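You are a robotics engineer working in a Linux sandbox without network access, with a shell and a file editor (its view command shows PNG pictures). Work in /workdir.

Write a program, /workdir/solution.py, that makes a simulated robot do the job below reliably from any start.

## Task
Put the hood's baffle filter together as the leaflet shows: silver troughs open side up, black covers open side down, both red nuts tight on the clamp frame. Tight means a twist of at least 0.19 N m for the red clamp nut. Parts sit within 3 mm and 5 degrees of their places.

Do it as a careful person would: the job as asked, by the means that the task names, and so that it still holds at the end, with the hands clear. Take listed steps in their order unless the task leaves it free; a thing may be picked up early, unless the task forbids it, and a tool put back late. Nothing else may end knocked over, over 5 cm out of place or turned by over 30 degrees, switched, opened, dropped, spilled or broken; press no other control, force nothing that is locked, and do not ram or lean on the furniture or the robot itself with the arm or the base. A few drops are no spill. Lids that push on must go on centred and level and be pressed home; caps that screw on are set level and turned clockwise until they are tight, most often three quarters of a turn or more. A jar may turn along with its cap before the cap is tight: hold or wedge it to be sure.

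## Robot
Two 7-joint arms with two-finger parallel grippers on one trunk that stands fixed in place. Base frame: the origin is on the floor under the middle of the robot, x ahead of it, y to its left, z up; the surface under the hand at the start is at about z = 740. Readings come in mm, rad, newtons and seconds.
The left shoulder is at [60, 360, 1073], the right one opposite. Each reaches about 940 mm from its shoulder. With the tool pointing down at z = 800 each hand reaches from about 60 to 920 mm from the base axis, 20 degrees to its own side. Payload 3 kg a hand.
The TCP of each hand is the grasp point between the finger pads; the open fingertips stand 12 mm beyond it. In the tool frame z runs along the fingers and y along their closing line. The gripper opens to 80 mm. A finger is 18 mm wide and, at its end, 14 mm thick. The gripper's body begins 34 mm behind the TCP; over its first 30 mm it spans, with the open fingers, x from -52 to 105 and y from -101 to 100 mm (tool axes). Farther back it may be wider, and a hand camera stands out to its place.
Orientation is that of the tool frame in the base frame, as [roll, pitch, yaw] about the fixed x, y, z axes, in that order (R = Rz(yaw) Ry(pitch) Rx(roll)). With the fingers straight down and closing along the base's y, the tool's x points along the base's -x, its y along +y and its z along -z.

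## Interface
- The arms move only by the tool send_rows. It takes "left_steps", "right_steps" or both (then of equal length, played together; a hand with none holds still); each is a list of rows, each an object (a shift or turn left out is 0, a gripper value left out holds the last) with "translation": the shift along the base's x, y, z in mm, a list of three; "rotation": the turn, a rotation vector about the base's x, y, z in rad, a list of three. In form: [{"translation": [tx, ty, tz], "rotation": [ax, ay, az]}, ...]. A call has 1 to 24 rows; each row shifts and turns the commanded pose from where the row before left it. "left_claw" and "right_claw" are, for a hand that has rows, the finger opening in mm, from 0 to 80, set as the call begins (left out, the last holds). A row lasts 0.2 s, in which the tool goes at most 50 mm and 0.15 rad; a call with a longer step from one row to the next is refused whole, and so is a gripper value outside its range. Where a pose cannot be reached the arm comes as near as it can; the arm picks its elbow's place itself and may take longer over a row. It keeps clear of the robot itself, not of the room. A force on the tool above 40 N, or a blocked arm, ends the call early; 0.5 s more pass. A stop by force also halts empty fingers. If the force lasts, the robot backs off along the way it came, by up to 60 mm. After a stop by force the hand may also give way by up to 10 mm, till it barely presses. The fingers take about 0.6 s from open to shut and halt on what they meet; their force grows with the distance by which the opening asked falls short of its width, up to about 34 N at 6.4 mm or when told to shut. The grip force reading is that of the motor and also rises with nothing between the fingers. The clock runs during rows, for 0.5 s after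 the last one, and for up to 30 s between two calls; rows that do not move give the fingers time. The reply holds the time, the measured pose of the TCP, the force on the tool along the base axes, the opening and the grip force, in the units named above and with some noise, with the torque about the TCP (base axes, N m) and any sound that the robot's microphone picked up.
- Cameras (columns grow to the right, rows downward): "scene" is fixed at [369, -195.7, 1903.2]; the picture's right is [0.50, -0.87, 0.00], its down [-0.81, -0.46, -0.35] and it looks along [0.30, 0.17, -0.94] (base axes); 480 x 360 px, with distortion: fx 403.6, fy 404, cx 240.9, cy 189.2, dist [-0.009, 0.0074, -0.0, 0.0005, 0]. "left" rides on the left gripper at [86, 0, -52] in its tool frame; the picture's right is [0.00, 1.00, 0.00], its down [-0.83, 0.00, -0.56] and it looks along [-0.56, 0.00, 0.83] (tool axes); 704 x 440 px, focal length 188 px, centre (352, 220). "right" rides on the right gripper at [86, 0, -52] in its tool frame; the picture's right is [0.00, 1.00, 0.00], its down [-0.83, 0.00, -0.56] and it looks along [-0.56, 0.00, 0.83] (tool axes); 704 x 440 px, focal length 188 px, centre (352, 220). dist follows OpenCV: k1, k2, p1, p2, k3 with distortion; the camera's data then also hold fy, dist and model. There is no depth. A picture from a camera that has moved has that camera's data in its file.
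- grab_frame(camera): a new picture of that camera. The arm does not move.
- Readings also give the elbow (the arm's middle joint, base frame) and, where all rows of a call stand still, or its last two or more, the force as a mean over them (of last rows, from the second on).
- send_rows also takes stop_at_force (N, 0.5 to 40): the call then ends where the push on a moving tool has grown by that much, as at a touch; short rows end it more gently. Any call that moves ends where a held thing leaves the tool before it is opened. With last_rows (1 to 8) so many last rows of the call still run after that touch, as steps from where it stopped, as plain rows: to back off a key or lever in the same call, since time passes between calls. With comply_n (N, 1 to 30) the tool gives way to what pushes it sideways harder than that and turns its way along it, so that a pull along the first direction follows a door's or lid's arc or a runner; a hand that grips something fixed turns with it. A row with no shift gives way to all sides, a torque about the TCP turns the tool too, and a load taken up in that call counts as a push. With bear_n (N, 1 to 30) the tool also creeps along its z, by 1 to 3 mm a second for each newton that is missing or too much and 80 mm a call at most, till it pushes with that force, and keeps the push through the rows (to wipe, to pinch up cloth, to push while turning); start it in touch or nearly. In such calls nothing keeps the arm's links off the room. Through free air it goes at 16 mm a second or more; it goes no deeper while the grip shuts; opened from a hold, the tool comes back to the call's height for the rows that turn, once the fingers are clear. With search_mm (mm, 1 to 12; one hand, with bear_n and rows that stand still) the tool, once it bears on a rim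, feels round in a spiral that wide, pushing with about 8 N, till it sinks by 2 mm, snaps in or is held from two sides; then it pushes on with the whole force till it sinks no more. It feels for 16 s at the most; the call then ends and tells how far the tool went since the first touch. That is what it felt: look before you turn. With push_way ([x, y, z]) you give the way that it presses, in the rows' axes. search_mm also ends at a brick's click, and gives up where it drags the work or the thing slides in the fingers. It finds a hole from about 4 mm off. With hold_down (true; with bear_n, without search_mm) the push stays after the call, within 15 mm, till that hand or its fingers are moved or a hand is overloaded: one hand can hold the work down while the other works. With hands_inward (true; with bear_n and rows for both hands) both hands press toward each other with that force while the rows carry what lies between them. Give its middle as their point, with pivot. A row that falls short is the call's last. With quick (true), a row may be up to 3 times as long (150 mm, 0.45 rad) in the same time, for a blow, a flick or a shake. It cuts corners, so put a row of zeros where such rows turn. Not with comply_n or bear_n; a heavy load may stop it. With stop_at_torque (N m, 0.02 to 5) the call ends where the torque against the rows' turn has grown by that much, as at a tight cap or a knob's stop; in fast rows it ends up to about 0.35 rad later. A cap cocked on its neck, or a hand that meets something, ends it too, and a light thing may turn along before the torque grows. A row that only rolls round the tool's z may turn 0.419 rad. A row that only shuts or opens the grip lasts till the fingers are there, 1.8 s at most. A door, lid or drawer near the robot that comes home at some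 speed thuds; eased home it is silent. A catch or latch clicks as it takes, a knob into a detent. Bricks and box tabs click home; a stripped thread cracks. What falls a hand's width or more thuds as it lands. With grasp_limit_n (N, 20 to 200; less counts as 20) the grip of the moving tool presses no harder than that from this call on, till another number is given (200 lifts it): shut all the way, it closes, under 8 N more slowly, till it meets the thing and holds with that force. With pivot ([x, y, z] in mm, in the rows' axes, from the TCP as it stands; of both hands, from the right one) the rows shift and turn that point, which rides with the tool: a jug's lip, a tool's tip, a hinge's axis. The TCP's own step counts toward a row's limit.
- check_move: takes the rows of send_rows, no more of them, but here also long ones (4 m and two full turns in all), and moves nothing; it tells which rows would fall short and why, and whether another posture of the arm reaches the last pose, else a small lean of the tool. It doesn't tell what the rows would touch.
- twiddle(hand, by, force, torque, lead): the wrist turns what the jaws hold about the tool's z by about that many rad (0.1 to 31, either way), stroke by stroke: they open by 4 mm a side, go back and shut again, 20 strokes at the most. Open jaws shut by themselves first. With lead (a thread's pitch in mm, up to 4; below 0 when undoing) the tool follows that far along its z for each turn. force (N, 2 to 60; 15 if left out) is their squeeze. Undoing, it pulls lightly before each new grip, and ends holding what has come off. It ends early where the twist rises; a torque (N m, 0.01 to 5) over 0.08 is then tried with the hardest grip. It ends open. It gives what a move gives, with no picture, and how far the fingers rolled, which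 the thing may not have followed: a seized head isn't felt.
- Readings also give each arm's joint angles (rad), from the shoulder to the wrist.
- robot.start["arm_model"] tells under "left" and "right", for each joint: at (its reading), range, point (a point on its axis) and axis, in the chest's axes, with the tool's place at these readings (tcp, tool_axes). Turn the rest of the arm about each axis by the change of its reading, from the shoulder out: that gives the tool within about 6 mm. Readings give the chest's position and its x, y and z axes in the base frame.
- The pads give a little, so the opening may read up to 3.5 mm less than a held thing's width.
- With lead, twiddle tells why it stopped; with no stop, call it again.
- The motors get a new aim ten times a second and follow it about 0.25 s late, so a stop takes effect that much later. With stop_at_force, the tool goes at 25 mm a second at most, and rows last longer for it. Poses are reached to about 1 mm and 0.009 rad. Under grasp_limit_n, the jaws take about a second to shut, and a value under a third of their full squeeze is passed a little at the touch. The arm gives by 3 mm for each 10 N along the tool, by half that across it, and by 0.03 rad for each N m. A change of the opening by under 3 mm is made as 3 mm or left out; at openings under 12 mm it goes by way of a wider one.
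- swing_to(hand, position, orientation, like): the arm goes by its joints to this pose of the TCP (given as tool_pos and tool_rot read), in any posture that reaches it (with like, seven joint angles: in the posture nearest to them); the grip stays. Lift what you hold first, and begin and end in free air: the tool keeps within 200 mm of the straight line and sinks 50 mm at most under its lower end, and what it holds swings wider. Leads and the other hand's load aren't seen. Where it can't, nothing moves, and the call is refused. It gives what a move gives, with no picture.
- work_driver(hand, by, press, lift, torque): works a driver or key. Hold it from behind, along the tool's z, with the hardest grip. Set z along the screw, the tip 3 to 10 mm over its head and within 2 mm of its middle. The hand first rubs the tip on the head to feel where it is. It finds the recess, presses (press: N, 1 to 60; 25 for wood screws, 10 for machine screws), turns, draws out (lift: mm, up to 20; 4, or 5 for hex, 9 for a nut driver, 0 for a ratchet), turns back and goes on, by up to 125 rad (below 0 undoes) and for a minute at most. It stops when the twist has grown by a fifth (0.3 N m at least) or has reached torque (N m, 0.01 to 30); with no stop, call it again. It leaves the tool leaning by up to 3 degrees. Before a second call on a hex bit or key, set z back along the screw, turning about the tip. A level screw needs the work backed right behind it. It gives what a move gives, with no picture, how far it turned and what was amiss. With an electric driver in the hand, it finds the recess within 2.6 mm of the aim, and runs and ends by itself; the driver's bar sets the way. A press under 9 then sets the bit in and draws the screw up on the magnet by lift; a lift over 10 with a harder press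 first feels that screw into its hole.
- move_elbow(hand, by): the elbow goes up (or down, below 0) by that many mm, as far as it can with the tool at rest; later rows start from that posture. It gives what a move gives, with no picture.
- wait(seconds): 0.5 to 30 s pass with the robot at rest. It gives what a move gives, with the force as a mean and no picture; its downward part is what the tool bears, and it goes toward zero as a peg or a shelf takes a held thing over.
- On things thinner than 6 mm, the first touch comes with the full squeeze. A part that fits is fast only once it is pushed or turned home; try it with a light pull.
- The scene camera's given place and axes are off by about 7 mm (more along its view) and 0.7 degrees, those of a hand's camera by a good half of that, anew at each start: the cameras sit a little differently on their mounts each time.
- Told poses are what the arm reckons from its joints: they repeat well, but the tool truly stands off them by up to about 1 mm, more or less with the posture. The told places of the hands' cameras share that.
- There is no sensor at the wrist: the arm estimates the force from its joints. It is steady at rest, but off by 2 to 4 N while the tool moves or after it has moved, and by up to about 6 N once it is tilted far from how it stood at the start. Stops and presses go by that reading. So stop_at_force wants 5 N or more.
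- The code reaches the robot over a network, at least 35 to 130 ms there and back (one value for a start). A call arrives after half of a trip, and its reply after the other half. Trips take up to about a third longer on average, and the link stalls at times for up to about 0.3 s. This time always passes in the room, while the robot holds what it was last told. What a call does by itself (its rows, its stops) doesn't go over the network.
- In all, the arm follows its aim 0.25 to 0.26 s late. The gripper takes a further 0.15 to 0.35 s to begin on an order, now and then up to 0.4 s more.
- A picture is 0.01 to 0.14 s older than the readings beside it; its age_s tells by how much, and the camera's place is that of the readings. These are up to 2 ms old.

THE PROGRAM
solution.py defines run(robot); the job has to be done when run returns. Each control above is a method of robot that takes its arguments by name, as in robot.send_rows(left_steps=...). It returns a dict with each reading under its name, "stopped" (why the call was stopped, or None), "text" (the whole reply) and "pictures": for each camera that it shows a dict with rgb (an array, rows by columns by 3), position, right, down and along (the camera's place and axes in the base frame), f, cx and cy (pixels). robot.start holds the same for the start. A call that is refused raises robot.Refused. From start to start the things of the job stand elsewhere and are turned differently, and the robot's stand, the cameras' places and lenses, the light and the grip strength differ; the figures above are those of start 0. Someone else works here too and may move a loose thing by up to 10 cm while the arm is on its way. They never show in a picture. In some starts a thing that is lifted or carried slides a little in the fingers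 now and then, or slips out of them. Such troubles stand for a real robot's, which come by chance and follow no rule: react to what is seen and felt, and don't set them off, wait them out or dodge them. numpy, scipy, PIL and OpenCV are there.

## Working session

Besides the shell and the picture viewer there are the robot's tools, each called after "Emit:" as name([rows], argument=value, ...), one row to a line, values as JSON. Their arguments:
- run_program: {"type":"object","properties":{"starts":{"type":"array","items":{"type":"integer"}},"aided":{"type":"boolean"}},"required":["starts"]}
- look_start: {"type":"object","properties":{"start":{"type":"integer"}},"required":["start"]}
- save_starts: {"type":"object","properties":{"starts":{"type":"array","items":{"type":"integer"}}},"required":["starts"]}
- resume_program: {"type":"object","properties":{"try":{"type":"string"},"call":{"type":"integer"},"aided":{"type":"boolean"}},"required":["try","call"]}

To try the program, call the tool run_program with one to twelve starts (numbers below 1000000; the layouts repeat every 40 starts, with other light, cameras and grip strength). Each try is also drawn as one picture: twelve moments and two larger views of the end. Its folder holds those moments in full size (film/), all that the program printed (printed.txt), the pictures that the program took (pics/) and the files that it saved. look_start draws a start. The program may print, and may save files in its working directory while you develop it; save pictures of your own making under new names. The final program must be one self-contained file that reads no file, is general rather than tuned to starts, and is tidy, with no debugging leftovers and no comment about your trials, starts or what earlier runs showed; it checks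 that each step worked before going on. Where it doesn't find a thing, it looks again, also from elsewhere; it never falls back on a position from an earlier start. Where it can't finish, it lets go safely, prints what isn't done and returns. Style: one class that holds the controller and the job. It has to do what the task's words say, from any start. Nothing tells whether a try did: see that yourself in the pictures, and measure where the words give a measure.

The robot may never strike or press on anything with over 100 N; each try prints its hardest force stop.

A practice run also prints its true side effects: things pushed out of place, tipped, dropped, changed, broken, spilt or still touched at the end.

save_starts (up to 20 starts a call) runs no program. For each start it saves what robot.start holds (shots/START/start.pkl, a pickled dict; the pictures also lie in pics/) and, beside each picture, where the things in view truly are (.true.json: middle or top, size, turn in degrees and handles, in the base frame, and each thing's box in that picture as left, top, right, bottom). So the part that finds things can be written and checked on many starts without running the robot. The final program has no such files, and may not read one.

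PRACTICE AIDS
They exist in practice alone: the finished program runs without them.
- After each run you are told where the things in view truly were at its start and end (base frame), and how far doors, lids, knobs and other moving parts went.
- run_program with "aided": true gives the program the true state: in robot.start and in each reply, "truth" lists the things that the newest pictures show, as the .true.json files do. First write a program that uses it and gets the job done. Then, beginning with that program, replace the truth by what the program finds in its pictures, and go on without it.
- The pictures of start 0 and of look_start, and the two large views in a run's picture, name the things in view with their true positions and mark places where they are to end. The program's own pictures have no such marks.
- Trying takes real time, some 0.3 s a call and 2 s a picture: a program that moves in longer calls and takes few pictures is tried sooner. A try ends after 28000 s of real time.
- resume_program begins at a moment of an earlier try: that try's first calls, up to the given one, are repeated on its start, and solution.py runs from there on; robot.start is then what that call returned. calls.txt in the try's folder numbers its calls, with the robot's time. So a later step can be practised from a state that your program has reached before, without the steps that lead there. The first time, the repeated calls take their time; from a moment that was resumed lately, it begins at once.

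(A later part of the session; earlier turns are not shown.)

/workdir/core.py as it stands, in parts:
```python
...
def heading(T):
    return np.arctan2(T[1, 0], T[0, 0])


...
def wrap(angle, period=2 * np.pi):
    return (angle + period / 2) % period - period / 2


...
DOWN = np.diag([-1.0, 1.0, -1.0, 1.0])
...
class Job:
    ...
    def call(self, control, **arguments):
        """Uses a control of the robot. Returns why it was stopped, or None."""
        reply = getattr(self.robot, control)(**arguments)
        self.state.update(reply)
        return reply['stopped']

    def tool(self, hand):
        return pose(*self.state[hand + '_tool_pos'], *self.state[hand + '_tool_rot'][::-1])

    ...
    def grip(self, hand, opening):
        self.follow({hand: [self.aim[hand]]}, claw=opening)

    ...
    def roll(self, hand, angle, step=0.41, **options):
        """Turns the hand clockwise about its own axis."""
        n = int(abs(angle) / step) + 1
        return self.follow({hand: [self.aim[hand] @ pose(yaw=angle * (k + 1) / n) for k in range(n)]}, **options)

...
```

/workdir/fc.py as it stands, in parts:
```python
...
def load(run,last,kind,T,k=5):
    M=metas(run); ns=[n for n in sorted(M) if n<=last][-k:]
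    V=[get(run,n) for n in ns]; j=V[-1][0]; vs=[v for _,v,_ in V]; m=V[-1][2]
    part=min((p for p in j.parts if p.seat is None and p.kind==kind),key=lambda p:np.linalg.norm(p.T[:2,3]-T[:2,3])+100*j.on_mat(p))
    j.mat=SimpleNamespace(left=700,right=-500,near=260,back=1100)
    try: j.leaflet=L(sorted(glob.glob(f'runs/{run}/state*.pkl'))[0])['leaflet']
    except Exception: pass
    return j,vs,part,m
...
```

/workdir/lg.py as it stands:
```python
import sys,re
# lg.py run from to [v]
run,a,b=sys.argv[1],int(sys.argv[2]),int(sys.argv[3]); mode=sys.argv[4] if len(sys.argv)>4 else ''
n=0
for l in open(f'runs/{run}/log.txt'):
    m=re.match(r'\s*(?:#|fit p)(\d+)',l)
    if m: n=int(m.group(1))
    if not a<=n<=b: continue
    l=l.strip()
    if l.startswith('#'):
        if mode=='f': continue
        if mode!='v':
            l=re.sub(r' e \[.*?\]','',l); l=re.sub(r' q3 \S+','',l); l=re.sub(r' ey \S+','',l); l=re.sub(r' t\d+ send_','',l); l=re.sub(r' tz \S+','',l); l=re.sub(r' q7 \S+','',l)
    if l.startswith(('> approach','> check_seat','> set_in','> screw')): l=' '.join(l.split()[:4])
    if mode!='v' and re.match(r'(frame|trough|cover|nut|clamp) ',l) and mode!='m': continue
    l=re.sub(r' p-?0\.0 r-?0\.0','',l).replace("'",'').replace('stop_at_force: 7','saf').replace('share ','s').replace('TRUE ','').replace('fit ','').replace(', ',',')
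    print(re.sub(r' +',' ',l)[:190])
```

```bash
cd /workdir; python lg.py 026_start25 440 535 m | cut -c1-260
```

```text
#440 r3 (522.8 -23.4 784.9|y-145.5 p0.3 r-0.2) o 36.8 F [-0.4,0.8,-2.1]
#441 r3 (523.5 -24.0 785.6|y-145.1 p0.0 r0.1) o 36.8 F [-1.0,0.6,-1.9]
#442 r1 (523.6 -24.1 785.6|y-145.6 p0.0 r0.1) o 25.2 F [-1.5,0.3,-2.2] {right_claw: 0}
> tighten right
#443 r13 (523.6 -24.0 784.8|y-69.1 p0.1 r0.5) o 25.2 F [-1.3,-1.2,-1.9]
#444 r1 (523.5 -23.8 785.2|y-69.1 p0.1 r0.5) o 37.2 F [0.1,-0.3,-0.5] {right_claw: 37}
p445 nut (524.0 -22.5 773.4|y-171.8) s0.94 d[-0. 1.5 -0.1] yaw -69.8 tilt 0
#446 r13 (524.0 -24.5 785.0|y-145.4 p-0.1 r-0.1) o 37.2 F [-0.6,1.2,0.4]
#447 r3 (523.8 -22.2 786.0|y-145.6) o 37.2 F [-0.1,0.7,-0.4]
#448 r1 (524.1 -22.4 786.0|y-145.7) o 24.8 F [0.3,0.2,-0.7] {right_claw: 0}
> tighten right
#449 r13 (523.2 -21.8 785.2|y-69.9 p0.0 r0.2) o 24.8 F [-1.8,0.0,-1.1]
#450 r1 (523.7 -22.2 785.4|y-69.9 p0.0 r0.2) o 36.8 F [-0.5,-0.8,-0.2] {right_claw: 37}
p451 nut (523.9 -21.6 772.7|y-171.8) s0.91 d[-0.1 1.4 0.2] yaw 34.2 tilt 0
#452 r13 (524.1 -21.6 785.6|y-144.4 p0.2 r0.3) o 36.8 F [0.1,-0.9,-2.0]
#453 r1 (523.6 -22.3 785.1|y-145.2 p0.2 r0.2) o 25.2 F [1.1,-1.4,-2.0] {right_claw: 0}
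> tighten right
#454 r13 (523.6 -22.5 784.5|y-68.8 p0.0 r0.5) o 25.2 F [-4.1,-2.4,-1.6]
#455 r1 (524.1 -21.6 785.8|y-68.3 p0.0 r0.5) o 37.2 F [-2.0,0.2,-2.0] {right_claw: 37}
p456 nut (523.9 -21.5 772.1|y-171.8) s0.95 d[-0.1 1.5 0.6] yaw -42.8 tilt 0
#457 r13 (523.9 -22.3 786.1|y-145.0 p0.0 r0.4) o 37.2 F [-0.8,-0.2,-1.3]
#458 r1 (523.7 -22.6 786.0|y-145.8 p0.0 r0.3) o 24.8 F [-1.0,0.6,0.0] {right_claw: 0}
> tighten right
#459 r13 (523.9 -22.9 785.3|y-69.4 p-0.2 r0.4) o 24.8 F [-2.0,-3.1,-1.1]
#460 r1 (524.2 -22.0 785.4|y-69.4 p-0.2 r0.4) o 36.8 F [-0.3,-0.4,-0.7] {right_claw: 37}
p461 nut (524.0 -21.2 771.4|y-171.8) s0.93 d[0. 1.8 0.9] yaw 62.2 tilt 0
#462 r13 (523.8 -22.2 786.1|y-143.9 p0.2 r0.3) o 36.8 F [0.5,0.8,-1.9]
#463 r3 (524.1 -21.1 785.4|y-144.3 p0.1 r-0.1) o 36.8 F [0.5,-0.6,0.1]
#464 r1 (524.4 -21.3 785.4|y-144.3 p0.1 r-0.1) o 25.2 F [0.8,-1.7,-0.1] {right_claw: 0}
> tighten right
#465 r13 (523.5 -21.1 784.8|y-69.9 p0.4 r0.2) o 25.2 F [-2.8,0.0,-1.2]
#466 r1 (524.0 -21.2 785.2|y-69.8 p0.4 r0.2) o 37.2 F [-0.2,-0.1,-0.1] {right_claw: 37}
p467 nut (524.4 -21.4 770.2|y-171.8) s0.91 d[ 0.4 0.6 -0.3] yaw -12.8 tilt 0
#468 r13 (524.4 -20.9 785.1|y-145.2 p0.2 r-0.2) o 37.2 F [-0.1,-0.5,-2.4]
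#469 r1 (524.5 -21.4 785.1|y-146.0 p0.2 r-0.2) o 24.8 F [3.1,0.4,-1.4] {right_claw: 0}
> tighten right
#470 r13 (523.8 -21.7 784.3|y-68.9 p0.4 r0.2) o 24.8 F [-2.3,-1.1,-1.0]
#471 r1 (523.8 -21.8 785.5|y-69.1 p0.5 r0.3) o 36.8 F [-0.4,-0.6,-2.1] {right_claw: 37}
p472 nut (524.6 -22.2 769.2|y-171.8) s0.94 d[ 0.6 0.8 -0.3] yaw -88.8 tilt 0
#473 r13 (523.6 -21.6 785.4|y-145.4 p0.2 r-0.2) o 36.8 F [0.7,-0.1,-0.6]
#474 r3 (524.1 -22.2 785.5|y-145.9 p-0.2 r-0.0) o 36.8 F [1.3,-0.4,0.1]
#475 r3 (524.5 -22.2 785.6|y-145.6 p-0.2 r0.0) o 36.8 F [0.1,-0.7,-0.2]
#476 r1 (524.5 -22.3 785.6|y-145.6 p-0.2 r0.0) o 25.2 F [0.2,-0.6,0.0] {right_claw: 0}
> tighten right
#477 r24 (524.5 -22.3 785.5|y-166.2 p-0.1 r0.0) o 25.2 F [0.6,0.5,-0.4] {stop_at_torque: 0.2}
>> stopped in row 4 (right hand): the torque grew by the amount asked; the commanded pose is now the measured one
#478 r6 (524.5 -22.7 785.4|y159.1 p-0.2 r0.0) o 25.2 F [0.2,-1.4,-0.4]
#479 r1 (524.5 -22.7 785.4|y159.1 p-0.2 r0.0) o 37.2 F [0.0,-1.7,-0.3] {right_claw: 37}
#480 r1 (524.5 -22.7 785.4|y159.1 p-0.2 r0.0) o 37.2 F [-0.1,-1.7,-0.2] {right_claw: 37}
p481 nut (524.2 -22.9 769.6|y-171.8) s0.93 d[0.2 0.1 0.1] yaw -32.8 tilt 0
#482 r3 (524.7 -21.9 785.8|y-135.3 p0.0 r0.2) o 37.2 F [0.4,-1.4,-0.6]
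#483 r3 (524.6 -23.2 785.7|y-135.7 p-0.1 r-0.2) o 37.2 F [-1.3,0.2,-0.2]
#484 r1 (524.4 -23.0 785.6|y-135.7 p-0.1 r-0.3) o 25.2 F [-1.9,1.2,-0.2] {right_claw: 0}
> tighten right
#485 r24 (524.4 -23.1 785.3|y116.9 p-0.2 r-0.2) o 25.2 F [-2.3,1.1,-1.0] {stop_at_torque: 0.2}
>> stopped in row 10 (right hand): the torque grew by the amount asked; the commanded pose is now the measured one
#486 r6 (524.4 -23.1 785.3|y82.3 p-0.2 r-0.2) o 25.2 F [-0.9,0.7,-0.9]
#487 r1 (524.4 -23.1 785.3|y82.8 p-0.2 r-0.2) o 37.2 F [-0.5,0.9,-0.6] {right_claw: 37}
#488 r1 (524.4 -23.1 785.3|y82.8 p-0.2 r-0.2) o 37.2 F [-0.5,0.9,-0.5] {right_claw: 37}
p489 nut (523.5 -23.2 768.9|y-171.8) s0.89 d[-0.5 -0.2 0.4] yaw -70.8 tilt 0
#490 r6 (524.5 -23.2 785.7|y-138.8 p0.2 r0.2) o 37.2 F [-0.6,0.0,-0.3]
#491 r3 (523.9 -22.7 785.1|y-139.2 p0.0 r-0.2) o 37.2 F [-0.7,-0.7,-0.3]
#492 r3 (523.0 -23.1 785.4|y-138.8 p0.1 r-0.1) o 37.2 F [-1.2,0.7,-1.3]
#493 r1 (523.1 -23.2 785.4|y-138.8 p0.1 r-0.1) o 25.2 F [-1.0,0.7,-0.5] {right_claw: 0}
> tighten right
#494 r24 (524.0 -23.5 785.0|y32.1 p-0.1 r0.1) o 24.8 F [-0.2,0.7,-0.3] {stop_at_torque: 0.2}
>> stopped in row 18 (right hand): the torque grew by the amount asked; the commanded pose is now the measured one
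#495 r6 (524.4 -23.7 785.0|y-1.9 p-0.3 r0.0) o 24.8 F [2.1,-0.6,-1.7]
#496 r1 (524.0 -23.4 784.9|y-1.9 p0.2 r0.2) o 36.8 F [-0.4,0.1,0.7] {right_claw: 37}
#497 r1 (524.0 -23.4 784.9|y-1.9 p0.2 r0.2) o 36.8 F [-0.3,0.1,0.8] {right_claw: 37}
p498 nut (522.4 -22.6 768.7|y-171.8) s0.92 d[-0.6 1.4 0.2] yaw -67.8 tilt 0
#499 r10 (524.2 -23.2 784.5|y-141.2) o 36.8 F [-1.0,1.1,0.1]
#500 r3 (522.8 -22.7 785.8|y-141.8 p0.1 r-0.0) o 36.8 F [-1.4,-0.8,-1.1]
#501 r3 (522.6 -22.6 785.9|y-141.5 p0.1 r0.1) o 36.8 F [-1.0,-0.7,-0.8]
#502 r1 (523.0 -23.0 786.0|y-141.5 p0.1 r0.1) o 25.2 F [-0.7,-1.7,-1.1] {right_claw: 0}
> tighten right
#503 r24 (523.2 -22.5 785.7|y179.3) o 24.8 F [0.2,2.6,-1.7] {stop_at_torque: 0.2}
>> stopped in row 4 (right hand): the torque grew by the amount asked; the commanded pose is now the measured one
#504 r6 (523.2 -22.8 785.6|y145.2 p-0.3 r0.0) o 24.8 F [0.2,0.6,-0.1]
#505 r1 (523.2 -22.7 785.6|y144.7 p-0.3 r0.0) o 36.8 F [-1.7,0.0,-0.2] {right_claw: 37}
#506 r1 (523.2 -22.7 785.6|y144.7 p-0.3 r0.0) o 36.8 F [-1.6,-0.1,-0.1] {right_claw: 37}
p507 nut (522.9 -23.3 769.0|y-171.8) s0.94 d[-0.1 -0.3 0.5] yaw -66.8 tilt 0
#508 r4 (522.8 -22.2 785.8|y-134.2 p-0.2 r0.2) o 36.8 F [-0.2,-0.3,-0.4]
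#509 r3 (523.2 -23.2 785.9|y-134.5 p0.2 r-0.0) o 36.8 F [-0.1,-0.2,-0.4]
#510 r1 (522.7 -22.8 785.9|y-134.4 p0.1 r-0.1) o 25.2 F [-2.0,0.7,-0.4] {right_claw: 0}
> tighten right
#511 r24 (522.9 -23.2 785.9|y-136.8 p0.2 r-0.1) o 25.2 F [-1.8,-1.5,-0.2] {stop_at_torque: 0.2}
>> stopped in row 2 (right hand): the torque grew by the amount asked; the commanded pose is now the measured one
#512 r6 (522.4 -23.0 785.8|y-170.9 p0.1 r0.0) o 24.8 F [-1.1,0.2,-0.1]
#513 r1 (522.4 -23.1 785.8|y-171.0 p0.1 r0.0) o 36.8 F [-0.3,-0.3,-0.8] {right_claw: 37}
#514 r1 (522.4 -23.1 785.8|y-171.0 p0.1 r0.0) o 36.8 F [-0.4,-0.3,-0.8] {right_claw: 37}
p515 nut (523.1 -23.5 768.5|y-171.8) s0.91 d[ 0.1 -0.5 -0. ] yaw -68.8 tilt 0
#516 r2 (523.1 -22.8 786.4|y-132.8 p0.1 r-0.1) o 36.8 F [0.8,0.1,0.1]
#517 r1 (522.9 -23.0 786.4|y-132.8 p0.1 r-0.0) o 25.2 F [1.0,-0.3,-1.2] {right_claw: 0}
> tighten right
#518 r24 (522.4 -23.1 786.5|y-139.4 p0.1 r-0.0) o 24.8 F [-3.2,-3.5,1.2] {stop_at_torque: 0.2}
>> stopped in row 2 (right hand): the torque grew by the amount asked; the commanded pose is now the measured one
#519 r6 (522.4 -22.7 786.4|y-173.5) o 24.8 F [-0.6,3.6,-1.5]
#520 r1 (523.1 -22.9 786.3|y-173.5) o 36.8 F [-0.8,0.2,0.2] {right_claw: 37}
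#521 r1 (523.0 -22.9 786.3|y-173.5) o 36.8 F [-0.9,0.2,0.3] {right_claw: 37}
p522 nut (523.6 -22.9 769.0|y-171.8) s0.82 d[0.6 0.1 0.5] yaw -69.8 tilt 0
#523 r2 (523.5 -22.4 786.9|y-131.8 p0.2 r0.3) o 36.8 F [0.2,0.4,-1.4]
#524 r3 (523.0 -23.6 785.0|y-132.2 p0.1 r-0.1) o 36.8 F [-0.7,-0.5,-0.2]
#525 r3 (523.5 -23.3 786.0|y-132.2 p-0.2 r-0.0) o 36.8 F [-1.2,-0.3,-0.1]
#526 r1 (523.2 -23.1 786.0|y-132.2 p-0.2 r-0.1) o 25.2 F [-2.2,-0.5,0.9] {right_claw: 0}
> tighten right
#527 r24 (523.4 -23.0 785.9|y-150.8 p-0.2 r-0.0) o 24.8 F [-0.4,-0.4,0.1] {stop_at_torque: 0.2}
>> stopped in row 3 (right hand): the torque grew by the amount asked; the commanded pose is now the measured one
#528 r6 (523.1 -22.9 785.8|y174.9 p0.1 r0.1) o 25.2 F [0.8,1.4,-1.1]
#529 r1 (523.1 -23.0 785.8|y174.4 p0.1 r0.1) o 36.8 F [0.0,0.9,-1.5] {right_claw: 37}
p530 nut (524.1 -23.5 768.8|y-171.8) s0.87 d[ 1.1 -0.5 0.3] yaw -67.8 tilt 0
#531 r1 (523.1 -22.9 785.8|y174.4 p0.1 r0.1) o 36.8 F [-0.1,0.9,-1.5] {right_claw: 37}
#532 r7 (523.1 -23.1 859.8|y174.4 p0.1 r0.1) o 36.8 F [-0.7,0.4,-1.0]
#533 t787 swing r0 (523.2 -23.0 859.7|y174.2 p0.3 r-0.1) o 36.8 F [-0.7,-0.6,-1.9]
#534 r24 (540.7 -450.5 1229.0|y0.2 p-0.3 r0.1) o 36.8 F [-1.6,1.1,-2.2]
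```

```bash
cd /workdir; for s in 25 15; do grep -E '^\s*#' runs/026_start$s/log.txt | awk '{n=substr($1,2)+0; if ((n>=470 && n<=531 && '$s'==25)||(n>=684&&n<=745&&'$s'==15)) print}' | sed -E 's/ e \[[^]]*\]//; s/q3.*ey [0-9-]+//' | cut -c1-170; echo; done
```

```text
        #470 t709 send_ r13 (523.8 -21.7 784.3|y-68.9 p0.4 r0.2) o 24.8 F [-2.3, -1.1, -1.0] tz 0.17  
      #471 t710 send_ r1 (523.8 -21.8 785.5|y-69.1 p0.5 r0.3) o 36.8 F [-0.4, -0.6, -2.1] tz 0.09  {'right_claw': 37}
      #473 t714 send_ r13 (523.6 -21.6 785.4|y-145.4 p0.2 r-0.2) o 36.8 F [0.7, -0.1, -0.6] tz -0.09  
      #474 t715 send_ r3 (524.1 -22.2 785.5|y-145.9 p-0.2 r-0.0) o 36.8 F [1.3, -0.4, 0.1] tz 0.02  
      #475 t716 send_ r3 (524.5 -22.2 785.6|y-145.6 p-0.2 r0.0) o 36.8 F [0.1, -0.7, -0.2] tz -0.11  
      #476 t717 send_ r1 (524.5 -22.3 785.6|y-145.6 p-0.2 r0.0) o 25.2 F [0.2, -0.6, 0.0] tz -0.04  {'right_claw': 0}
        #477 t718 send_ r24 (524.5 -22.3 785.5|y-166.2 p-0.1 r0.0) o 25.2 F [0.6, 0.5, -0.4] tz 0.11  {'stop_at_torque': 0.2}
        #478 t720 send_ r6 (524.5 -22.7 785.4|y159.1 p-0.2 r0.0) o 25.2 F [0.2, -1.4, -0.4] tz 0.14  
        #479 t721 send_ r1 (524.5 -22.7 785.4|y159.1 p-0.2 r0.0) o 37.2 F [0.0, -1.7, -0.3] tz 0.15  {'right_claw': 37}
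      #480 t722 send_ r1 (524.5 -22.7 785.4|y159.1 p-0.2 r0.0) o 37.2 F [-0.1, -1.7, -0.2] tz 0.15  {'right_claw': 37}
      #482 t724 send_ r3 (524.7 -21.9 785.8|y-135.3 p0.0 r0.2) o 37.2 F [0.4, -1.4, -0.6] tz -0.07  
      #483 t725 send_ r3 (524.6 -23.2 785.7|y-135.7 p-0.1 r-0.2) o 37.2 F [-1.3, 0.2, -0.2] tz 0.06  
      #484 t726 send_ r1 (524.4 -23.0 785.6|y-135.7 p-0.1 r-0.3) o 25.2 F [-1.9, 1.2, -0.2] tz 0.07  {'right_claw': 0}
        #485 t729 send_ r24 (524.4 -23.1 785.3|y116.9 p-0.2 r-0.2) o 25.2 F [-2.3, 1.1, -1.0] tz 0.06  {'stop_at_torque': 0.2}
        #486 t730 send_ r6 (524.4 -23.1 785.3|y82.3 p-0.2 r-0.2) o 25.2 F [-0.9, 0.7, -0.9] tz 0.04  
        #487 t732 send_ r1 (524.4 -23.1 785.3|y82.8 p-0.2 r-0.2) o 37.2 F [-0.5, 0.9, -0.6] tz 0.07  {'right_claw': 37}
      #488 t732 send_ r1 (524.4 -23.1 785.3|y82.8 p-0.2 r-0.2) o 37.2 F [-0.5, 0.9, -0.5] tz 0.07  {'right_claw': 37}
      #490 t734 send_ r6 (524.5 -23.2 785.7|y-138.8 p0.2 r0.2) o 37.2 F [-0.6, 0.0, -0.3] tz 0.04  
      #491 t736 send_ r3 (523.9 -22.7 785.1|y-139.2 p0.0 r-0.2) o 37.2 F [-0.7, -0.7, -0.3] tz 0.1  
      #492 t737 send_ r3 (523.0 -23.1 785.4|y-138.8 p0.1 r-0.1) o 37.2 F [-1.2, 0.7, -1.3] tz 0.13  
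      #493 t738 send_ r1 (523.1 -23.2 785.4|y-138.8 p0.1 r-0.1) o 25.2 F [-1.0, 0.7, -0.5] tz 0.13  {'right_claw': 0}
        #494 t743 send_ r24 (524.0 -23.5 785.0|y32.1 p-0.1 r0.1) o 24.8 F [-0.2, 0.7, -0.3] tz 0.1  {'stop_at_torque': 0.2}
        #495 t744 send_ r6 (524.4 -23.7 785.0|y-1.9 p-0.3 r0.0) o 24.8 F [2.1, -0.6, -1.7] tz 0.23  
        #496 t746 send_ r1 (524.0 -23.4 784.9|y-1.9 p0.2 r0.2) o 36.8 F [-0.4, 0.1, 0.7] tz 0.02  {'right_claw': 37}
      #497 t746 send_ r1 (524.0 -23.4 784.9|y-1.9 p0.2 r0.2) o 36.8 F [-0.3, 0.1, 0.8] tz 0.02  {'right_claw': 37}
      #499 t749 send_ r10 (524.2 -23.2 784.5|y-141.2 p0.0 r-0.0) o 36.8 F [-1.0, 1.1, 0.1] tz -0.06  
      #500 t750 send_ r3 (522.8 -22.7 785.8|y-141.8 p0.1 r-0.0) o 36.8 F [-1.4, -0.8, -1.1] tz 0.08  
      #501 t751 send_ r3 (522.6 -22.6 785.9|y-141.5 p0.1 r0.1) o 36.8 F [-1.0, -0.7, -0.8] tz 0.14  
      #502 t752 send_ r1 (523.0 -23.0 786.0|y-141.5 p0.1 r0.1) o 25.2 F [-0.7, -1.7, -1.1] tz 0.17  {'right_claw': 0}
        #503 t754 send_ r24 (523.2 -22.5 785.7|y179.3 p0.0 r-0.0) o 24.8 F [0.2, 2.6, -1.7] tz 0.14  {'stop_at_torque': 0.2}
        #504 t756 send_ r6 (523.2 -22.8 785.6|y145.2 p-0.3 r0.0) o 24.8 F [0.2, 0.6, -0.1] tz 0.19  
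        #505 t757 send_ r1 (523.2 -22.7 785.6|y144.7 p-0.3 r0.0) o 36.8 F [-1.7, 0.0, -0.2] tz 0.03  {'right_claw': 37}
      #506 t758 send_ r1 (523.2 -22.7 785.6|y144.7 p-0.3 r0.0) o 36.8 F [-1.6, -0.1, -0.1] tz 0.01  {'right_claw': 37}
      #508 t759 send_ r4 (522.8 -22.2 785.8|y-134.2 p-0.2 r0.2) o 36.8 F [-0.2, -0.3, -0.4] tz -0.12  
      #509 t760 send_ r3 (523.2 -23.2 785.9|y-134.5 p0.2 r-0.0) o 36.8 F [-0.1, -0.2, -0.4] tz -0.02  
      #510 t762 send_ r1 (522.7 -22.8 785.9|y-134.4 p0.1 r-0.1) o 25.2 F [-2.0, 0.7, -0.4] tz -0.05  {'right_claw': 0}
        #511 t762 send_ r24 (522.9 -23.2 785.9|y-136.8 p0.2 r-0.1) o 25.2 F [-1.8, -1.5, -0.2] tz -0.03  {'stop_at_torque': 0.2}
        #512 t764 send_ r6 (522.4 -23.0 785.8|y-170.9 p0.1 r0.0) o 24.8 F [-1.1, 0.2, -0.1] tz 0.34  
        #513 t766 send_ r1 (522.4 -23.1 785.8|y-171.0 p0.1 r0.0) o 36.8 F [-0.3, -0.3, -0.8] tz 0.28  {'right_claw': 37}
      #514 t766 send_ r1 (522.4 -23.1 785.8|y-171.0 p0.1 r0.0) o 36.8 F [-0.4, -0.3, -0.8] tz 0.26  {'right_claw': 37}
      #516 t768 send_ r2 (523.1 -22.8 786.4|y-132.8 p0.1 r-0.1) o 36.8 F [0.8, 0.1, 0.1] tz -0.02  
      #517 t769 send_ r1 (522.9 -23.0 786.4|y-132.8 p0.1 r-0.0) o 25.2 F [1.0, -0.3, -1.2] tz -0.01  {'right_claw': 0}
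        #518 t770 send_ r24 (522.4 -23.1 786.5|y-139.4 p0.1 r-0.0) o 24.8 F [-3.2, -3.5, 1.2] tz 0.27  {'stop_at_torque': 0.2}
        #519 t772 send_ r6 (522.4 -22.7 786.4|y-173.5 p0.0 r0.0) o 24.8 F [-0.6, 3.6, -1.5] tz 0.24  
        #520 t773 send_ r1 (523.1 -22.9 786.3|y-173.5 p0.0 r0.0) o 36.8 F [-0.8, 0.2, 0.2] tz 0.26  {'right_claw': 37}
      #521 t774 send_ r1 (523.0 -22.9 786.3|y-173.5 p0.0 r0.0) o 36.8 F [-0.9, 0.2, 0.3] tz 0.25  {'right_claw': 37}
      #523 t775 send_ r2 (523.5 -22.4 786.9|y-131.8 p0.2 r0.3) o 36.8 F [0.2, 0.4, -1.4] tz 0.18  
      #524 t776 send_ r3 (523.0 -23.6 785.0|y-132.2 p0.1 r-0.1) o 36.8 F [-0.7, -0.5, -0.2] tz 0.06  
      #525 t777 send_ r3 (523.5 -23.3 786.0|y-132.2 p-0.2 r-0.0) o 36.8 F [-1.2, -0.3, -0.1] tz 0.03  
      #526 t778 send_ r1 (523.2 -23.1 786.0|y-132.2 p-0.2 r-0.1) o 25.2 F [-2.2, -0.5, 0.9] tz 0.14  {'right_claw': 0}
        #527 t780 send_ r24 (523.4 -23.0 785.9|y-150.8 p-0.2 r-0.0) o 24.8 F [-0.4, -0.4, 0.1] tz 0.02  {'stop_at_torque': 0.2}
        #528 t781 send_ r6 (523.1 -22.9 785.8|y174.9 p0.1 r0.1) o 25.2 F [0.8, 1.4, -1.1] tz 0.38  
        #529 t783 send_ r1 (523.1 -23.0 785.8|y174.4 p0.1 r0.1) o 36.8 F [0.0, 0.9, -1.5] tz 0.13  {'right_claw': 37}
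      #531 t784 send_ r1 (523.1 -22.9 785.8|y174.4 p0.1 r0.1) o 36.8 F [-0.1, 0.9, -1.5] tz 0.13  {'right_claw': 37}

        #684 t1040 send_ r24 (577.2 144.0 784.0|y-28.7 p-0.4 r0.0) o 25.0 F [4.3, 2.2, -0.8] tz -0.15  {'stop_at_torque': 0.2}
        #685 t1042 send_ r3 (577.0 145.0 784.1|y-62.3 p-0.2 r0.2) o 25.2 F [0.4, 0.9, -0.5] tz -0.01  {'stop_at_torque': 0.2}
      #686 t1043 send_ r1 (577.0 145.1 785.2|y-62.4 p-0.2 r0.2) o 37.2 F [0.7, 1.6, -1.5] tz -0.07  {'right_claw': 37}
      #688 t1046 send_ r13 (576.7 144.8 784.8|y-118.0 p0.1 r0.3) o 37.2 F [1.1, 2.2, -1.6] tz -0.05  
      #689 t1047 send_ r1 (576.6 144.8 784.9|y-118.4 p0.1 r0.2) o 24.8 F [-1.3, 1.7, 0.3] tz 0.03  {'right_claw': 0}
        #690 t1053 send_ r24 (576.8 145.0 784.4|y-19.0 p-0.4 r0.0) o 24.8 F [-3.5, 1.7, 0.2] tz -0.23  {'stop_at_torque': 0.2}
        #691 t1055 send_ r6 (576.9 145.0 784.6|y-52.6 p-0.3 r-0.0) o 24.8 F [0.6, 2.0, -1.1] tz -0.02  
        #692 t1056 send_ r1 (577.3 144.8 784.7|y-53.1 p-0.3 r-0.0) o 36.8 F [-0.3, 1.4, -0.9] tz -0.18  {'right_claw': 37}
      #693 t1056 send_ r1 (577.3 144.9 784.8|y-53.1 p-0.3 r-0.0) o 36.8 F [-0.2, 1.3, -0.7] tz -0.19  {'right_claw': 37}
      #695 t1060 send_ r13 (577.8 144.1 784.6|y-118.7 p0.2 r0.3) o 36.8 F [1.9, 2.5, 0.1] tz -0.02  
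      #696 t1061 send_ r3 (576.3 145.8 785.2|y-118.6 p-0.2 r-0.1) o 36.8 F [1.2, 1.8, 0.3] tz -0.04  
      #697 t1062 send_ r1 (576.7 145.6 785.1|y-119.1 p-0.2 r0.0) o 25.2 F [3.6, 0.8, -0.3] tz -0.09  {'right_claw': 0}
        #698 t1063 send_ r24 (576.8 145.8 785.1|y-121.6 p-0.2 r-0.0) o 25.4 F [1.9, 1.5, 0.2] tz 0.01  {'stop_at_torque': 0.2}
        #699 t1065 send_ r6 (577.0 145.7 785.1|y-156.0 p-0.3 r0.0) o 25.4 F [-0.3, 2.3, -1.0] tz -0.08  
        #700 t1066 send_ r1 (576.7 145.8 785.1|y-156.0 p-0.3 r0.0) o 37.4 F [-0.9, 1.9, -0.8] tz -0.18  {'right_claw': 37}
      #701 t1066 send_ r1 (576.8 145.8 785.1|y-156.0 p-0.3 r0.0) o 37.4 F [-0.9, 1.8, -0.7] tz -0.19  {'right_claw': 37}
      #703 t1068 send_ r2 (576.4 145.9 785.4|y-126.6 p-0.2 r0.0) o 37.4 F [0.2, 2.2, -0.1] tz -0.03  
      #704 t1069 send_ r3 (575.6 143.9 785.0|y-126.7 p-0.2 r0.1) o 37.4 F [1.3, 1.8, -0.2] tz -0.03  
      #705 t1070 send_ r1 (575.5 144.0 785.0|y-126.7 p-0.2 r0.0) o 25.2 F [0.8, 1.2, 0.1] tz 0.02  {'right_claw': 0}
        #706 t1071 send_ r24 (575.5 144.4 784.9|y-143.3 p-0.2 r0.0) o 24.8 F [1.3, 3.1, -0.7] tz -0.03  {'stop_at_torque': 0.2}
        #707 t1073 send_ r6 (575.8 145.0 785.0|y-177.1 p0.0 r0.0) o 24.8 F [0.9, 3.1, -0.4] tz -0.01  
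        #708 t1074 send_ r1 (575.5 144.0 784.9|y-177.6 p0.0 r0.0) o 36.8 F [0.4, 1.0, 0.2] tz -0.19  {'right_claw': 37}
      #709 t1075 send_ r1 (575.4 144.1 784.8|y-177.6 p0.0 r0.0) o 36.8 F [0.2, 1.2, 0.3] tz -0.2  {'right_claw': 37}
      #711 t1076 send_ r3 (574.9 144.6 785.1|y-124.8 p0.0 r-0.1) o 36.8 F [0.5, 2.1, 0.1] tz -0.05  
      #712 t1077 send_ r1 (575.3 144.2 785.2|y-125.4 p0.0 r-0.1) o 25.2 F [1.8, 2.3, 0.4] tz -0.03  {'right_claw': 0}
        #713 t1078 send_ r24 (575.0 144.5 785.0|y-148.6 p-0.1 r0.0) o 25.0 F [0.4, 3.1, -1.1] tz -0.1  {'stop_at_torque': 0.2}
        #714 t1080 send_ r6 (574.7 145.0 784.9|y177.5 p-0.2 r0.0) o 25.2 F [0.5, 2.0, 1.5] tz 0.06  
        #715 t1081 send_ r1 (575.1 144.5 784.8|y177.5 p-0.2 r-0.1) o 37.2 F [1.8, 2.4, -0.2] tz -0.13  {'right_claw': 37}
      #716 t1082 send_ r1 (575.1 144.6 784.9|y177.5 p-0.2 r-0.1) o 37.2 F [1.7, 2.4, -0.1] tz -0.12  {'right_claw': 37}
      #718 t1083 send_ r3 (575.1 144.3 785.1|y-125.6 p0.0 r-0.0) o 37.2 F [-0.1, 1.5, -0.1] tz -0.07  
      #719 t1084 send_ r1 (575.1 144.4 785.0|y-125.7 p0.0 r0.1) o 25.2 F [1.2, 0.5, 1.0] tz -0.12  {'right_claw': 0}
        #720 t1086 send_ r24 (574.8 144.6 784.8|y-149.7 p-0.1 r-0.1) o 25.0 F [1.6, 2.4, -1.1] tz -0.15  {'stop_at_torque': 0.2}
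        #721 t1087 send_ r6 (574.9 145.4 784.7|y176.4 p-0.2 r0.0) o 25.2 F [1.0, 2.5, -0.8] tz -0.01  
        #722 t1088 send_ r1 (574.9 145.3 784.7|y175.8 p-0.2 r-0.0) o 37.2 F [0.5, 0.7, -0.9] tz -0.15  {'right_claw': 37}
      #723 t1089 send_ r1 (574.9 145.3 784.7|y175.8 p-0.2 r-0.0) o 37.2 F [0.5, 0.6, -0.9] tz -0.15  {'right_claw': 37}
      #725 t1090 send_ r3 (574.7 144.9 784.8|y-125.4 p0.1 r0.2) o 37.2 F [1.1, 2.9, -0.1] tz -0.31  
      #726 t1092 send_ r1 (575.1 144.9 785.1|y-125.5 p-0.1 r-0.3) o 25.2 F [1.2, 2.8, -0.3] tz -0.14  {'right_claw': 0}
        #727 t1092 send_ r24 (574.9 144.8 785.0|y-127.7 p-0.1 r-0.2) o 25.4 F [0.4, 0.2, -0.7] tz -0.01  {'stop_at_torque': 0.2}
        #728 t1094 send_ r6 (574.7 145.2 784.9|y-161.6 p-0.2 r-0.1) o 25.4 F [-0.5, 1.9, 0.8] tz 0.06  
        #729 t1095 send_ r1 (574.9 145.0 784.9|y-161.9 p-0.1 r-0.1) o 37.4 F [0.3, 1.5, 0.6] tz -0.14  {'right_claw': 37}
      #730 t1096 send_ r1 (574.8 145.1 784.8|y-161.9 p-0.1 r-0.1) o 37.4 F [0.4, 1.5, 0.8] tz -0.13  {'right_claw': 37}
      #732 t1097 send_ r2 (575.0 145.0 785.2|y-127.0 p-0.2 r-0.4) o 37.4 F [0.4, 1.4, 0.1] tz -0.16  
      #733 t1098 send_ r3 (574.0 143.9 785.6|y-127.2 p0.1 r0.1) o 37.4 F [0.7, 2.1, -0.4] tz -0.11  
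      #734 t1100 send_ r1 (574.2 143.7 785.6|y-127.2 p0.1 r0.1) o 25.2 F [0.4, 1.5, 0.2] tz 0.0  {'right_claw': 0}
        #735 t1101 send_ r24 (573.6 144.2 785.5|y-148.2 p-0.1 r-0.0) o 24.8 F [1.1, 2.3, -1.1] tz 0.11  {'stop_at_torque': 0.2}
        #736 t1102 send_ r6 (572.7 145.6 785.4|y178.0 p-0.2 r-0.1) o 25.0 F [0.6, 6.0, -1.5] tz 0.12  
        #737 t1104 send_ r1 (573.8 144.3 785.4|y177.5 p-0.2 r0.0) o 37.0 F [0.1, 2.1, -0.7] tz -0.02  {'right_claw': 37}
      #738 t1104 send_ r1 (573.8 144.4 785.4|y177.5 p-0.2 r-0.1) o 37.0 F [0.1, 2.2, -0.8] tz -0.02  {'right_claw': 37}
      #740 t1106 send_ r3 (574.0 144.3 785.2|y-126.2 p0.0 r0.2) o 37.0 F [0.7, 1.2, -1.1] tz -0.06  
      #741 t1107 send_ r1 (574.1 144.4 785.2|y-126.3 p-0.1 r-0.1) o 25.2 F [2.0, 0.6, -1.2] tz 0.04  {'right_claw': 0}
        #742 t1108 send_ r24 (574.2 144.6 785.2|y-131.5 p0.0 r-0.0) o 25.4 F [0.1, 1.2, 0.0] tz 0.06  {'stop_at_torque': 0.2}
        #743 t1110 send_ r6 (574.1 145.4 785.0|y-165.9 p-0.2 r-0.0) o 25.2 F [-1.8, 1.2, 0.2] tz -0.09  
        #744 t1111 send_ r1 (573.7 144.4 785.2|y-165.9 p-0.1 r-0.1) o 37.4 F [0.1, 1.5, -1.0] tz -0.16  {'right_claw': 37}
      #745 t1111 send_ r1 (573.6 144.5 785.1|y-165.9 p-0.2 r-0.1) o 37.4 F [0.2, 1.5, -0.8] tz -0.16  {'right_claw': 37}
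```

```bash
cd /workdir; python - <<'E'
import pickle
M=pickle.load(open('runs/026_start25/meta.pkl','rb'))
for t in M[-1]['truth']: print(t)
E
tail -25 runs/015_start0/solution.py | cut -c1-220; cat runs/026_start25/printed.txt; sed -n 470,480p runs/026_start25/calls.txt
```

```text
{'name': 'filter frame', 'centre': [633.0, -9.0, 760.0], 'size': [240.0, 200.0, 40.0], 'yaw': 7.0, 'tilt': 0, 'foot_top_z': [740.0, 780.0]}
{'name': 'silver trough', 'centre': [714.0, 2.0, 751.0], 'size': [40.0, 160.0, 14.0], 'yaw': -172.0, 'tilt': 0, 'foot_top_z': [744.0, 758.0]}
{'name': 'silver trough', 'centre': [607.0, -13.0, 751.0], 'size': [40.0, 160.0, 14.0], 'yaw': -172.0, 'tilt': 0, 'foot_top_z': [744.0, 758.0]}
{'name': 'silver trough', 'centre': [660.0, -5.0, 751.0], 'size': [40.0, 160.0, 14.0], 'yaw': 8.0, 'tilt': 0, 'foot_top_z': [744.0, 758.0]}
{'name': 'silver trough', 'centre': [553.0, -19.0, 751.0], 'size': [40.0, 160.0, 14.0], 'yaw': -172.0, 'tilt': 0, 'foot_top_z': [744.0, 758.0]}
{'name': 'black cover', 'centre': [687.0, -1.0, 758.0], 'size': [40.0, 186.0, 14.0], 'yaw': 8.0, 'tilt': 0, 'foot_top_z': [751.0, 765.0]}
{'name': 'black cover', 'centre': [580.0, -16.0, 758.0], 'size': [40.0, 186.0, 14.0], 'yaw': -172.0, 'tilt': 0, 'foot_top_z': [751.0, 765.0]}
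{'name': 'black cover', 'centre': [634.0, -9.0, 758.0], 'size': [40.0, 186.0, 14.0], 'yaw': -172.0, 'tilt': 0, 'foot_top_z': [751.0, 765.0]}
{'name': 'clamp frame', 'centre': [634.0, -9.0, 781.0], 'size': [240.0, 200.0, 32.0], 'yaw': -172.0, 'tilt': 0, 'foot_top_z': [765.0, 797.0]}
{'name': 'red clamp nut', 'centre': [523.0, -23.0, 776.0], 'size': [26.0, 26.0, 15.0], 'yaw': -104.0, 'tilt': 0, 'foot_top_z': [768.0, 783.0]}
{'name': 'red clamp nut', 'centre': [743.0, 6.0, 776.0], 'size': [26.0, 26.0, 15.0], 'yaw': -179.0, 'tilt': 0, 'foot_top_z': [768.0, 783.0]}
{'name': 'baffle filter leaflet', 'centre': [948.0, -19.0, 873.0], 'size': [420.0, 193.0, 265.0], 'yaw': -90.0, 'tilt': 0, 'foot_top_z': [740.0, 1005.0]}
        n=max(1,int(np.ceil(max(D/step,A/rs)))); fr=[1/n]*n
        if last<.6 and step>10:
            n=max(1,int(np.ceil(max(D/step,A/rs)*(1-last)))); fr=[(1-last)/n]*n+[last]
        o=s.rows(h,[((p-p0)*f,rv*f) for f in fr],claw,**kw)
        p1,R1=s.pose(h)
        print(h,'go',p.round(1),'err',(p1-p).round(1),(1000*Rot.from_matrix(R1@R.T).as_rotvec()).round(),'F',s.st[h+'_contact_force'],s.st[h+'_opening'],s.st[h+'_grip_force'],'t',s.st['clock'])
        return o
    def grip(s,h,w,**kw):
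        s.upd(s.r.send_rows(**{h+'_steps':[{}],h+'_claw':w},**kw))
        print('grip',w,s.st[h+'_opening'],s.st[h+'_grip_force'],s.st[h+'_tool_pos'],'t',s.st['clock'])
    def shot(s,h,name):
        o=s.r.grab_frame(camera=h); s.st={**s.st,**o}
        pic=o['pictures'][h]
        pickle.dump({'pic':pic,'st':{k:v for k,v in s.st.items() if k not in('pictures',)}},open(name+'.pkl','wb'))
        return pic
    def truth(s,*names):
        print('   T',[(t['name'][-5:],t['centre'],t['yaw'],t['tilt']) for t in s.st.get('truth',[]) if t['name'] in names])
def run(robot):
    b=B(robot); h='right'; Z=np.array([0,0,1.]); O=np.zeros(3)
    def rep(tag):
        s=b.st
        print(tag,s['right_tool_pos'],'yaw',round(np.degrees(s['right_tool_rot'][2]),1),'F',s['right_contact_force'],'T',s['right_wrist_torque'],s['right_opening'],s['clock'],[(t['name'][-4:],t['centre'],t['yaw'],t['tilt
    b.shot(h,'x'); rep('s')
    for k in range(2):
        o=b.upd(robot.twiddle(hand=h,by=8,force=20,torque=.3,lead=.8)); rep('tw'); print(o['stopped'],[k for k in o if not k.startswith(('left','right'))])
The baffle filter is together and both nuts are tight.
t792 calls 534 elbow 392 drag#143 no_approach#230 no_pick#230
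470 709.2 s send_rows
471 710.2 s send_rows
472 710.2 s grab_frame
473 713.6 s send_rows
474 714.8 s send_rows
475 716.0 s send_rows
476 717.1 s send_rows
477 718.4 s send_rows
478 720.1 s send_rows
479 721.3 s send_rows
480 722.1 s send_rows
```

```bash
cd /workdir; cat > x1.py <<'E'

def run(robot):
    j=Job(robot); h='right'
    def rep(tag,pic=False):
        s=j.state; T=j.tool(h)@DOWN; tr=''
        if pic:
            j.call('grab_frame',camera=h); tr=[(t['name'][-4:],t['centre'][:2],t['yaw']) for t in j.state['truth'] if t['name'] in('filter frame','clamp frame') or ('nut' in t['name'] and np.linalg.norm(T[:2,3]-t['centre'][:2])<20)]
        print('%-6s'%tag,'%.1f'%s['clock'],T[:3,3].round(1),'%.1f'%np.degrees(heading(T)),'o',s[h+'_opening'],s[h+'_grip_force'],'F',s[h+'_contact_force'],'T',s[h+'_wrist_torque'],tr)
    rep('s',1)
    for k in range(3):
        for i in range(4):
            j.roll(h,0.08,step=.1); rep('r')
        for i in range(2):
            j.call('wait',seconds=1); rep('w',i)
        j.grip(h,37); rep('open'); j.grip(h,0); rep('shut')
    for k in range(3):
        j.roll(h,0.8,step=.41); rep('fast'); j.call('wait',seconds=1); rep('w',1)
        j.grip(h,37); rep('open'); j.grip(h,0); rep('shut')
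E
cat core.py x1.py > solution.py
```

```text
(no output)
```

Emit:
resume_program(try="026_start25", call=493, aided=true)

```text
start 25: the program ran to its end; ended at 780 s after 43 calls; force stops 0; side effects: baffle knob is still touched; picture: runs/027_start25/film.png
truly, at the start (base frame, mm): filter frame middle [631.0, -11.0, 760.0], turned 7.0 degrees; silver trough middle [561.0, 174.0, 747.0], turned -95.0 degrees; silver trough middle [689.0, 489.0, 747.0], turned -39.0 degrees; silver trough middle [704.0, 208.0, 747.0], turned -1.0 degrees; silver trough middle [784.0, 207.0, 747.0], turned -15.0 degrees; black cover middle [809.0, 355.0, 747.0], turned 79.0 degrees; black cover middle [508.0, 366.0, 747.0], turned -74.0 degrees; black cover middle [415.0, -402.0, 747.0], turned 144.0 degrees; clamp frame middle [734.0, -294.0, 756.0], turned -90.0 degrees; red clamp nut middle [609.0, -510.0, 747.0], turned -122.0 degrees; red clamp nut middle [577.0, -334.0, 747.0], turned -158.0 degrees; baffle filter leaflet middle [948.0, -19.0, 873.0], turned -90.0 degrees
truly, at the end (base frame, mm): filter frame middle [633.0, -9.0, 760.0], turned 8.0 degrees; silver trough middle [714.0, 3.0, 751.0], turned -172.0 degrees; silver trough middle [607.0, -12.0, 751.0], turned -172.0 degrees; silver trough middle [660.0, -5.0, 751.0], turned 8.0 degrees; silver trough middle [553.0, -19.0, 751.0], turned -172.0 degrees; black cover middle [687.0, -1.0, 758.0], turned 8.0 degrees; black cover middle [580.0, -16.0, 758.0], turned -172.0 degrees; black cover middle [634.0, -9.0, 758.0], turned -172.0 degrees; clamp frame middle [634.0, -9.0, 781.0], turned -172.0 degrees; red clamp nut middle [523.0, -23.0, 776.0], turned -103.0 degrees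; red clamp nut middle [743.0, 6.0, 776.0], turned -179.0 degrees; baffle filter leaflet middle [948.0, -19.0, 873.0], turned -90.0 degrees
8.0], 7.0), ('rame', [635.0, -9.0], -172.0), (' nut', [524.0, -23.0], 43.0)]
open   754.4 [523.1 -22.8 785.3] -175.6 o 37.2 0.0 F [0.5, 0.0, -1.0] T [0.04, 0.09, 0.12] 
shut   755.6 [523.1 -22.8 785.3] -175.6 o 25.2 21.2 F [0.4, 0.2, -0.9] T [0.04, 0.07, 0.12] 
r      756.4 [523.  -22.7 785.3] 180.0 o 25.2 22.4 F [-0.2, -0.2, -0.5] T [0.03, 0.1, -0.14] 
r      757.2 [523.1 -22.6 785.3] 175.1 o 25.2 22.1 F [-2.3, 0.0, 0.0] T [0.25, 0.2, -0.07] 
r      758.0 [523.1 -22.5 785.3] 170.9 o 25.2 22.0 F [-4.1, 0.0, -1.2] T [0.21, -0.12, 0.03] 
r      758.7 [523.1 -22.4 785.3] 166.2 o 25.2 22.0 F [-2.8, -0.4, -1.0] T [0.22, 0.08, 0.0] 
w      760.3 [523.2 -22.6 785.3] 166.2 o 24.8 22.1 F [-2.0, 0.5, -0.9] T [0.18, 0.11, -0.02] 
w      761.9 [523.2 -22.6 785.3] 166.2 o 24.8 22.0 F [-2.0, 0.6, -0.9] T [0.17, 0.12, -0.02] [('rame', [634.0, -8.0], 7.0), ('rame', [635.0, -9.0], -172.0), (' nut', [524.0, -23.0], 24.0)]
open   763.2 [523.5 -22.9 785.3] 166.2 o 36.8 0.0 F [1.0, -0.3, -1.4] T [0.17, 0.1, -0.02] 
shut   764.4 [523.5 -22.9 785.3] 166.2 o 24.8 22.1 F [0.7, -0.4, -2.0] T [0.17, 0.09, -0.01] 
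fast   765.3 [523.7 -22.6 785.1] 120.0 o 24.8 21.9 F [1.1, 0.6, -0.4] T [0.2, 0.21, 0.13] 
w      766.9 [523.7 -22.6 785.1] 120.1 o 24.8 22.0 F [0.9, 1.0, -0.4] T [0.16, 0.19, 0.13] [('rame', [634.0, -9.0], 8.0), ('rame', [635.0, -9.0], -172.0), (' nut', [524.0, -23.0], -22.0)]
open   768.2 [523.1 -23.4 785. ] 120.1 o 36.8 0.0 F [-0.4, -0.8, 0.2] T [0.2, 0.11, 0.12] 
shut   769.4 [523.2 -23.3 785.1] 120.1 o 24.8 22.0 F [-0.5, -0.5, -0.3] T [0.23, -0.01, 0.12] 
fast   770.4 [523.5 -23.3 785. ] 74.4 o 24.8 21.5 F [0.6, -0.1, -0.8] T [-0.02, 0.14, 0.07] 
w      771.9 [523.5 -23.3 785. ] 74.6 o 24.8 22.5 F [0.7, -0.6, -0.7] T [-0.03, 0.19, 0.09] [('rame', [634.0, -9.0], 8.0), ('rame', [635.0, -9.0], -172.0), (' nut', [524.0, -24.0], -67.0)]
open   773.2 [523.2 -23.2 784.9] 74.6 o 36.8 0.0 F [0.0, 0.6, -1.1] T [-0.1, 0.2, 0.16] 
shut   774.4 [523.3 -23.2 784.9] 74.6 o 24.8 21.3 F [0.3, 0.4, -1.1] T [-0.06, 0.15, 0.12] 
fast   775.5 [524.  -23.3 784.9] 29.1 o 24.8 21.6 F [1.6, -0.8, -1.6] T [0.1, -0.04, 0.38] 
w      777.0 [523.8 -23.1 784.9] 28.8 o 24.8 21.7 F [2.2, -0.2, -1.9] T [-0.26, -0.04, 0.16] [('rame', [633.0, -9.0], 8.0), ('rame', [634.0, -9.0], -172.0), (' nut', [523.0, -23.0], -103.0)]
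open   778.3 [523.7 -23.  784.9] 28.8 o 36.8 0.1 F [-0.5, -0.4, -1.4] T [0.06, 0.07, 0.03] 
shut   779.5 [523.8 -23.  784.9] 28.9 o 24.8 22.0 F [-0.2, 0.2, -1.4] T [-0.22, 0.05, 0.18]
```

```bash
cd /workdir; cat > x1.py <<'E'

def run(robot):
    j=Job(robot); h='right'
    tz=lambda: j.state[h+'_wrist_torque'][2]
    def tr():
        T=j.tool(h); j.call('grab_frame',camera=h)
        return [(t['name'][-4:],t['centre'][:2],t['yaw']) for t in j.state['truth'] if t['name'] in('filter frame',) or ('nut' in t['name'] and np.linalg.norm(T[:2,3]-t['centre'][:2])<20)]
    home=j.tool(h); print(tr())
    for step,claw in ((.41,0),(.41,37),(.2,0),(.08,0),(.08,37)):
        R=[]
        for i in range(8):
            j.grip(h,claw); a=tz()
            j.roll(h,0.8,step=step); b=tz(); y=heading(j.tool(h)@DOWN)
            j.grip(h,37); c=tz(); y=np.degrees(wrap(y-heading(j.tool(h)@DOWN)))
            j.roll(h,-0.8); R.append((a,b,c,b-c,y))
        R=np.array(R); print(step,claw,'mean',R.mean(0).round(2),'sd',R.std(0).round(2),R[:,3].round(2),tr())
E
cat core.py x1.py > solution.py
```

```text
(no output)
```

Emit:
resume_program(try="026_start25", call=501, aided=true)

```text
start 25: the program ran to its end; ended at 946 s after 166 calls; force stops 0; side effects: none; picture: runs/028_start25/film.png
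truly, at the start (base frame, mm): filter frame middle [631.0, -11.0, 760.0], turned 7.0 degrees; silver trough middle [561.0, 174.0, 747.0], turned -95.0 degrees; silver trough middle [689.0, 489.0, 747.0], turned -39.0 degrees; silver trough middle [704.0, 208.0, 747.0], turned -1.0 degrees; silver trough middle [784.0, 207.0, 747.0], turned -15.0 degrees; black cover middle [809.0, 355.0, 747.0], turned 79.0 degrees; black cover middle [508.0, 366.0, 747.0], turned -74.0 degrees; black cover middle [415.0, -402.0, 747.0], turned 144.0 degrees; clamp frame middle [734.0, -294.0, 756.0], turned -90.0 degrees; red clamp nut middle [609.0, -510.0, 747.0], turned -122.0 degrees; red clamp nut middle [577.0, -334.0, 747.0], turned -158.0 degrees; baffle filter leaflet middle [948.0, -19.0, 873.0], turned -90.0 degrees
truly, at the end (base frame, mm): filter frame middle [632.0, -11.0, 760.0], turned 6.0 degrees; silver trough middle [713.0, -2.0, 751.0], turned -174.0 degrees; silver trough middle [605.0, -14.0, 751.0], turned -174.0 degrees; silver trough middle [659.0, -8.0, 751.0], turned 6.0 degrees; silver trough middle [552.0, -20.0, 751.0], turned -174.0 degrees; black cover middle [686.0, -5.0, 758.0], turned 6.0 degrees; black cover middle [578.0, -16.0, 758.0], turned -174.0 degrees; black cover middle [632.0, -11.0, 758.0], turned -174.0 degrees; clamp frame middle [633.0, -12.0, 781.0], turned -174.0 degrees; red clamp nut middle [522.0, -23.0, 776.0], turned -116.0 degrees; red clamp nut middle [743.0, 1.0, 776.0], turned 179.0 degrees; baffle filter leaflet middle [948.0, -19.0, 873.0], turned -90.0 degrees
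[('rame', [633.0, -9.0], 8.0), (' nut', [523.0, -24.0], -104.0)]
0.41 0 mean [0.05 0.2  0.06 0.14 0.18] sd [0.16 0.12 0.07 0.09 0.24] [ 0.32  0.18  0.18 -0.02  0.1   0.13  0.1   0.13] [('rame', [632.0, -11.0], 6.0), (' nut', [522.0, -23.0], -113.0)]
0.41 37 mean [ 0.06  0.03  0.02  0.   -0.5 ] sd [0.06 0.03 0.03 0.03 0.11] [ 0.01 -0.02  0.04  0.02 -0.05 -0.04  0.04  0.02] [('rame', [632.0, -11.0], 6.0), (' nut', [522.0, -23.0], -113.0)]
0.2 0 mean [0.13 0.06 0.01 0.05 0.  ] sd [0.11 0.14 0.08 0.08 0.  ] [ 0.17  0.11 -0.04  0.08  0.   -0.06  0.13  0.04] [('rame', [632.0, -11.0], 6.0), (' nut', [522.0, -23.0], -114.0)]
0.08 0 mean [0.08 0.06 0.01 0.05 0.02] sd [0.05 0.13 0.12 0.08 0.04] [ 0.2  -0.05  0.13 -0.03  0.03  0.05  0.01  0.05] [('rame', [632.0, -11.0], 6.0), (' nut', [522.0, -23.0], -116.0)]
0.08 37 mean [-0.02  0.02  0.02 -0.   -0.15] sd [0.1  0.04 0.04 0.   0.04] [-0.01  0.    0.    0.    0.    0.    0.    0.  ] [('rame', [632.0, -11.0], 6.0), (' nut', [522.0, -23.0], -116.0)]
```

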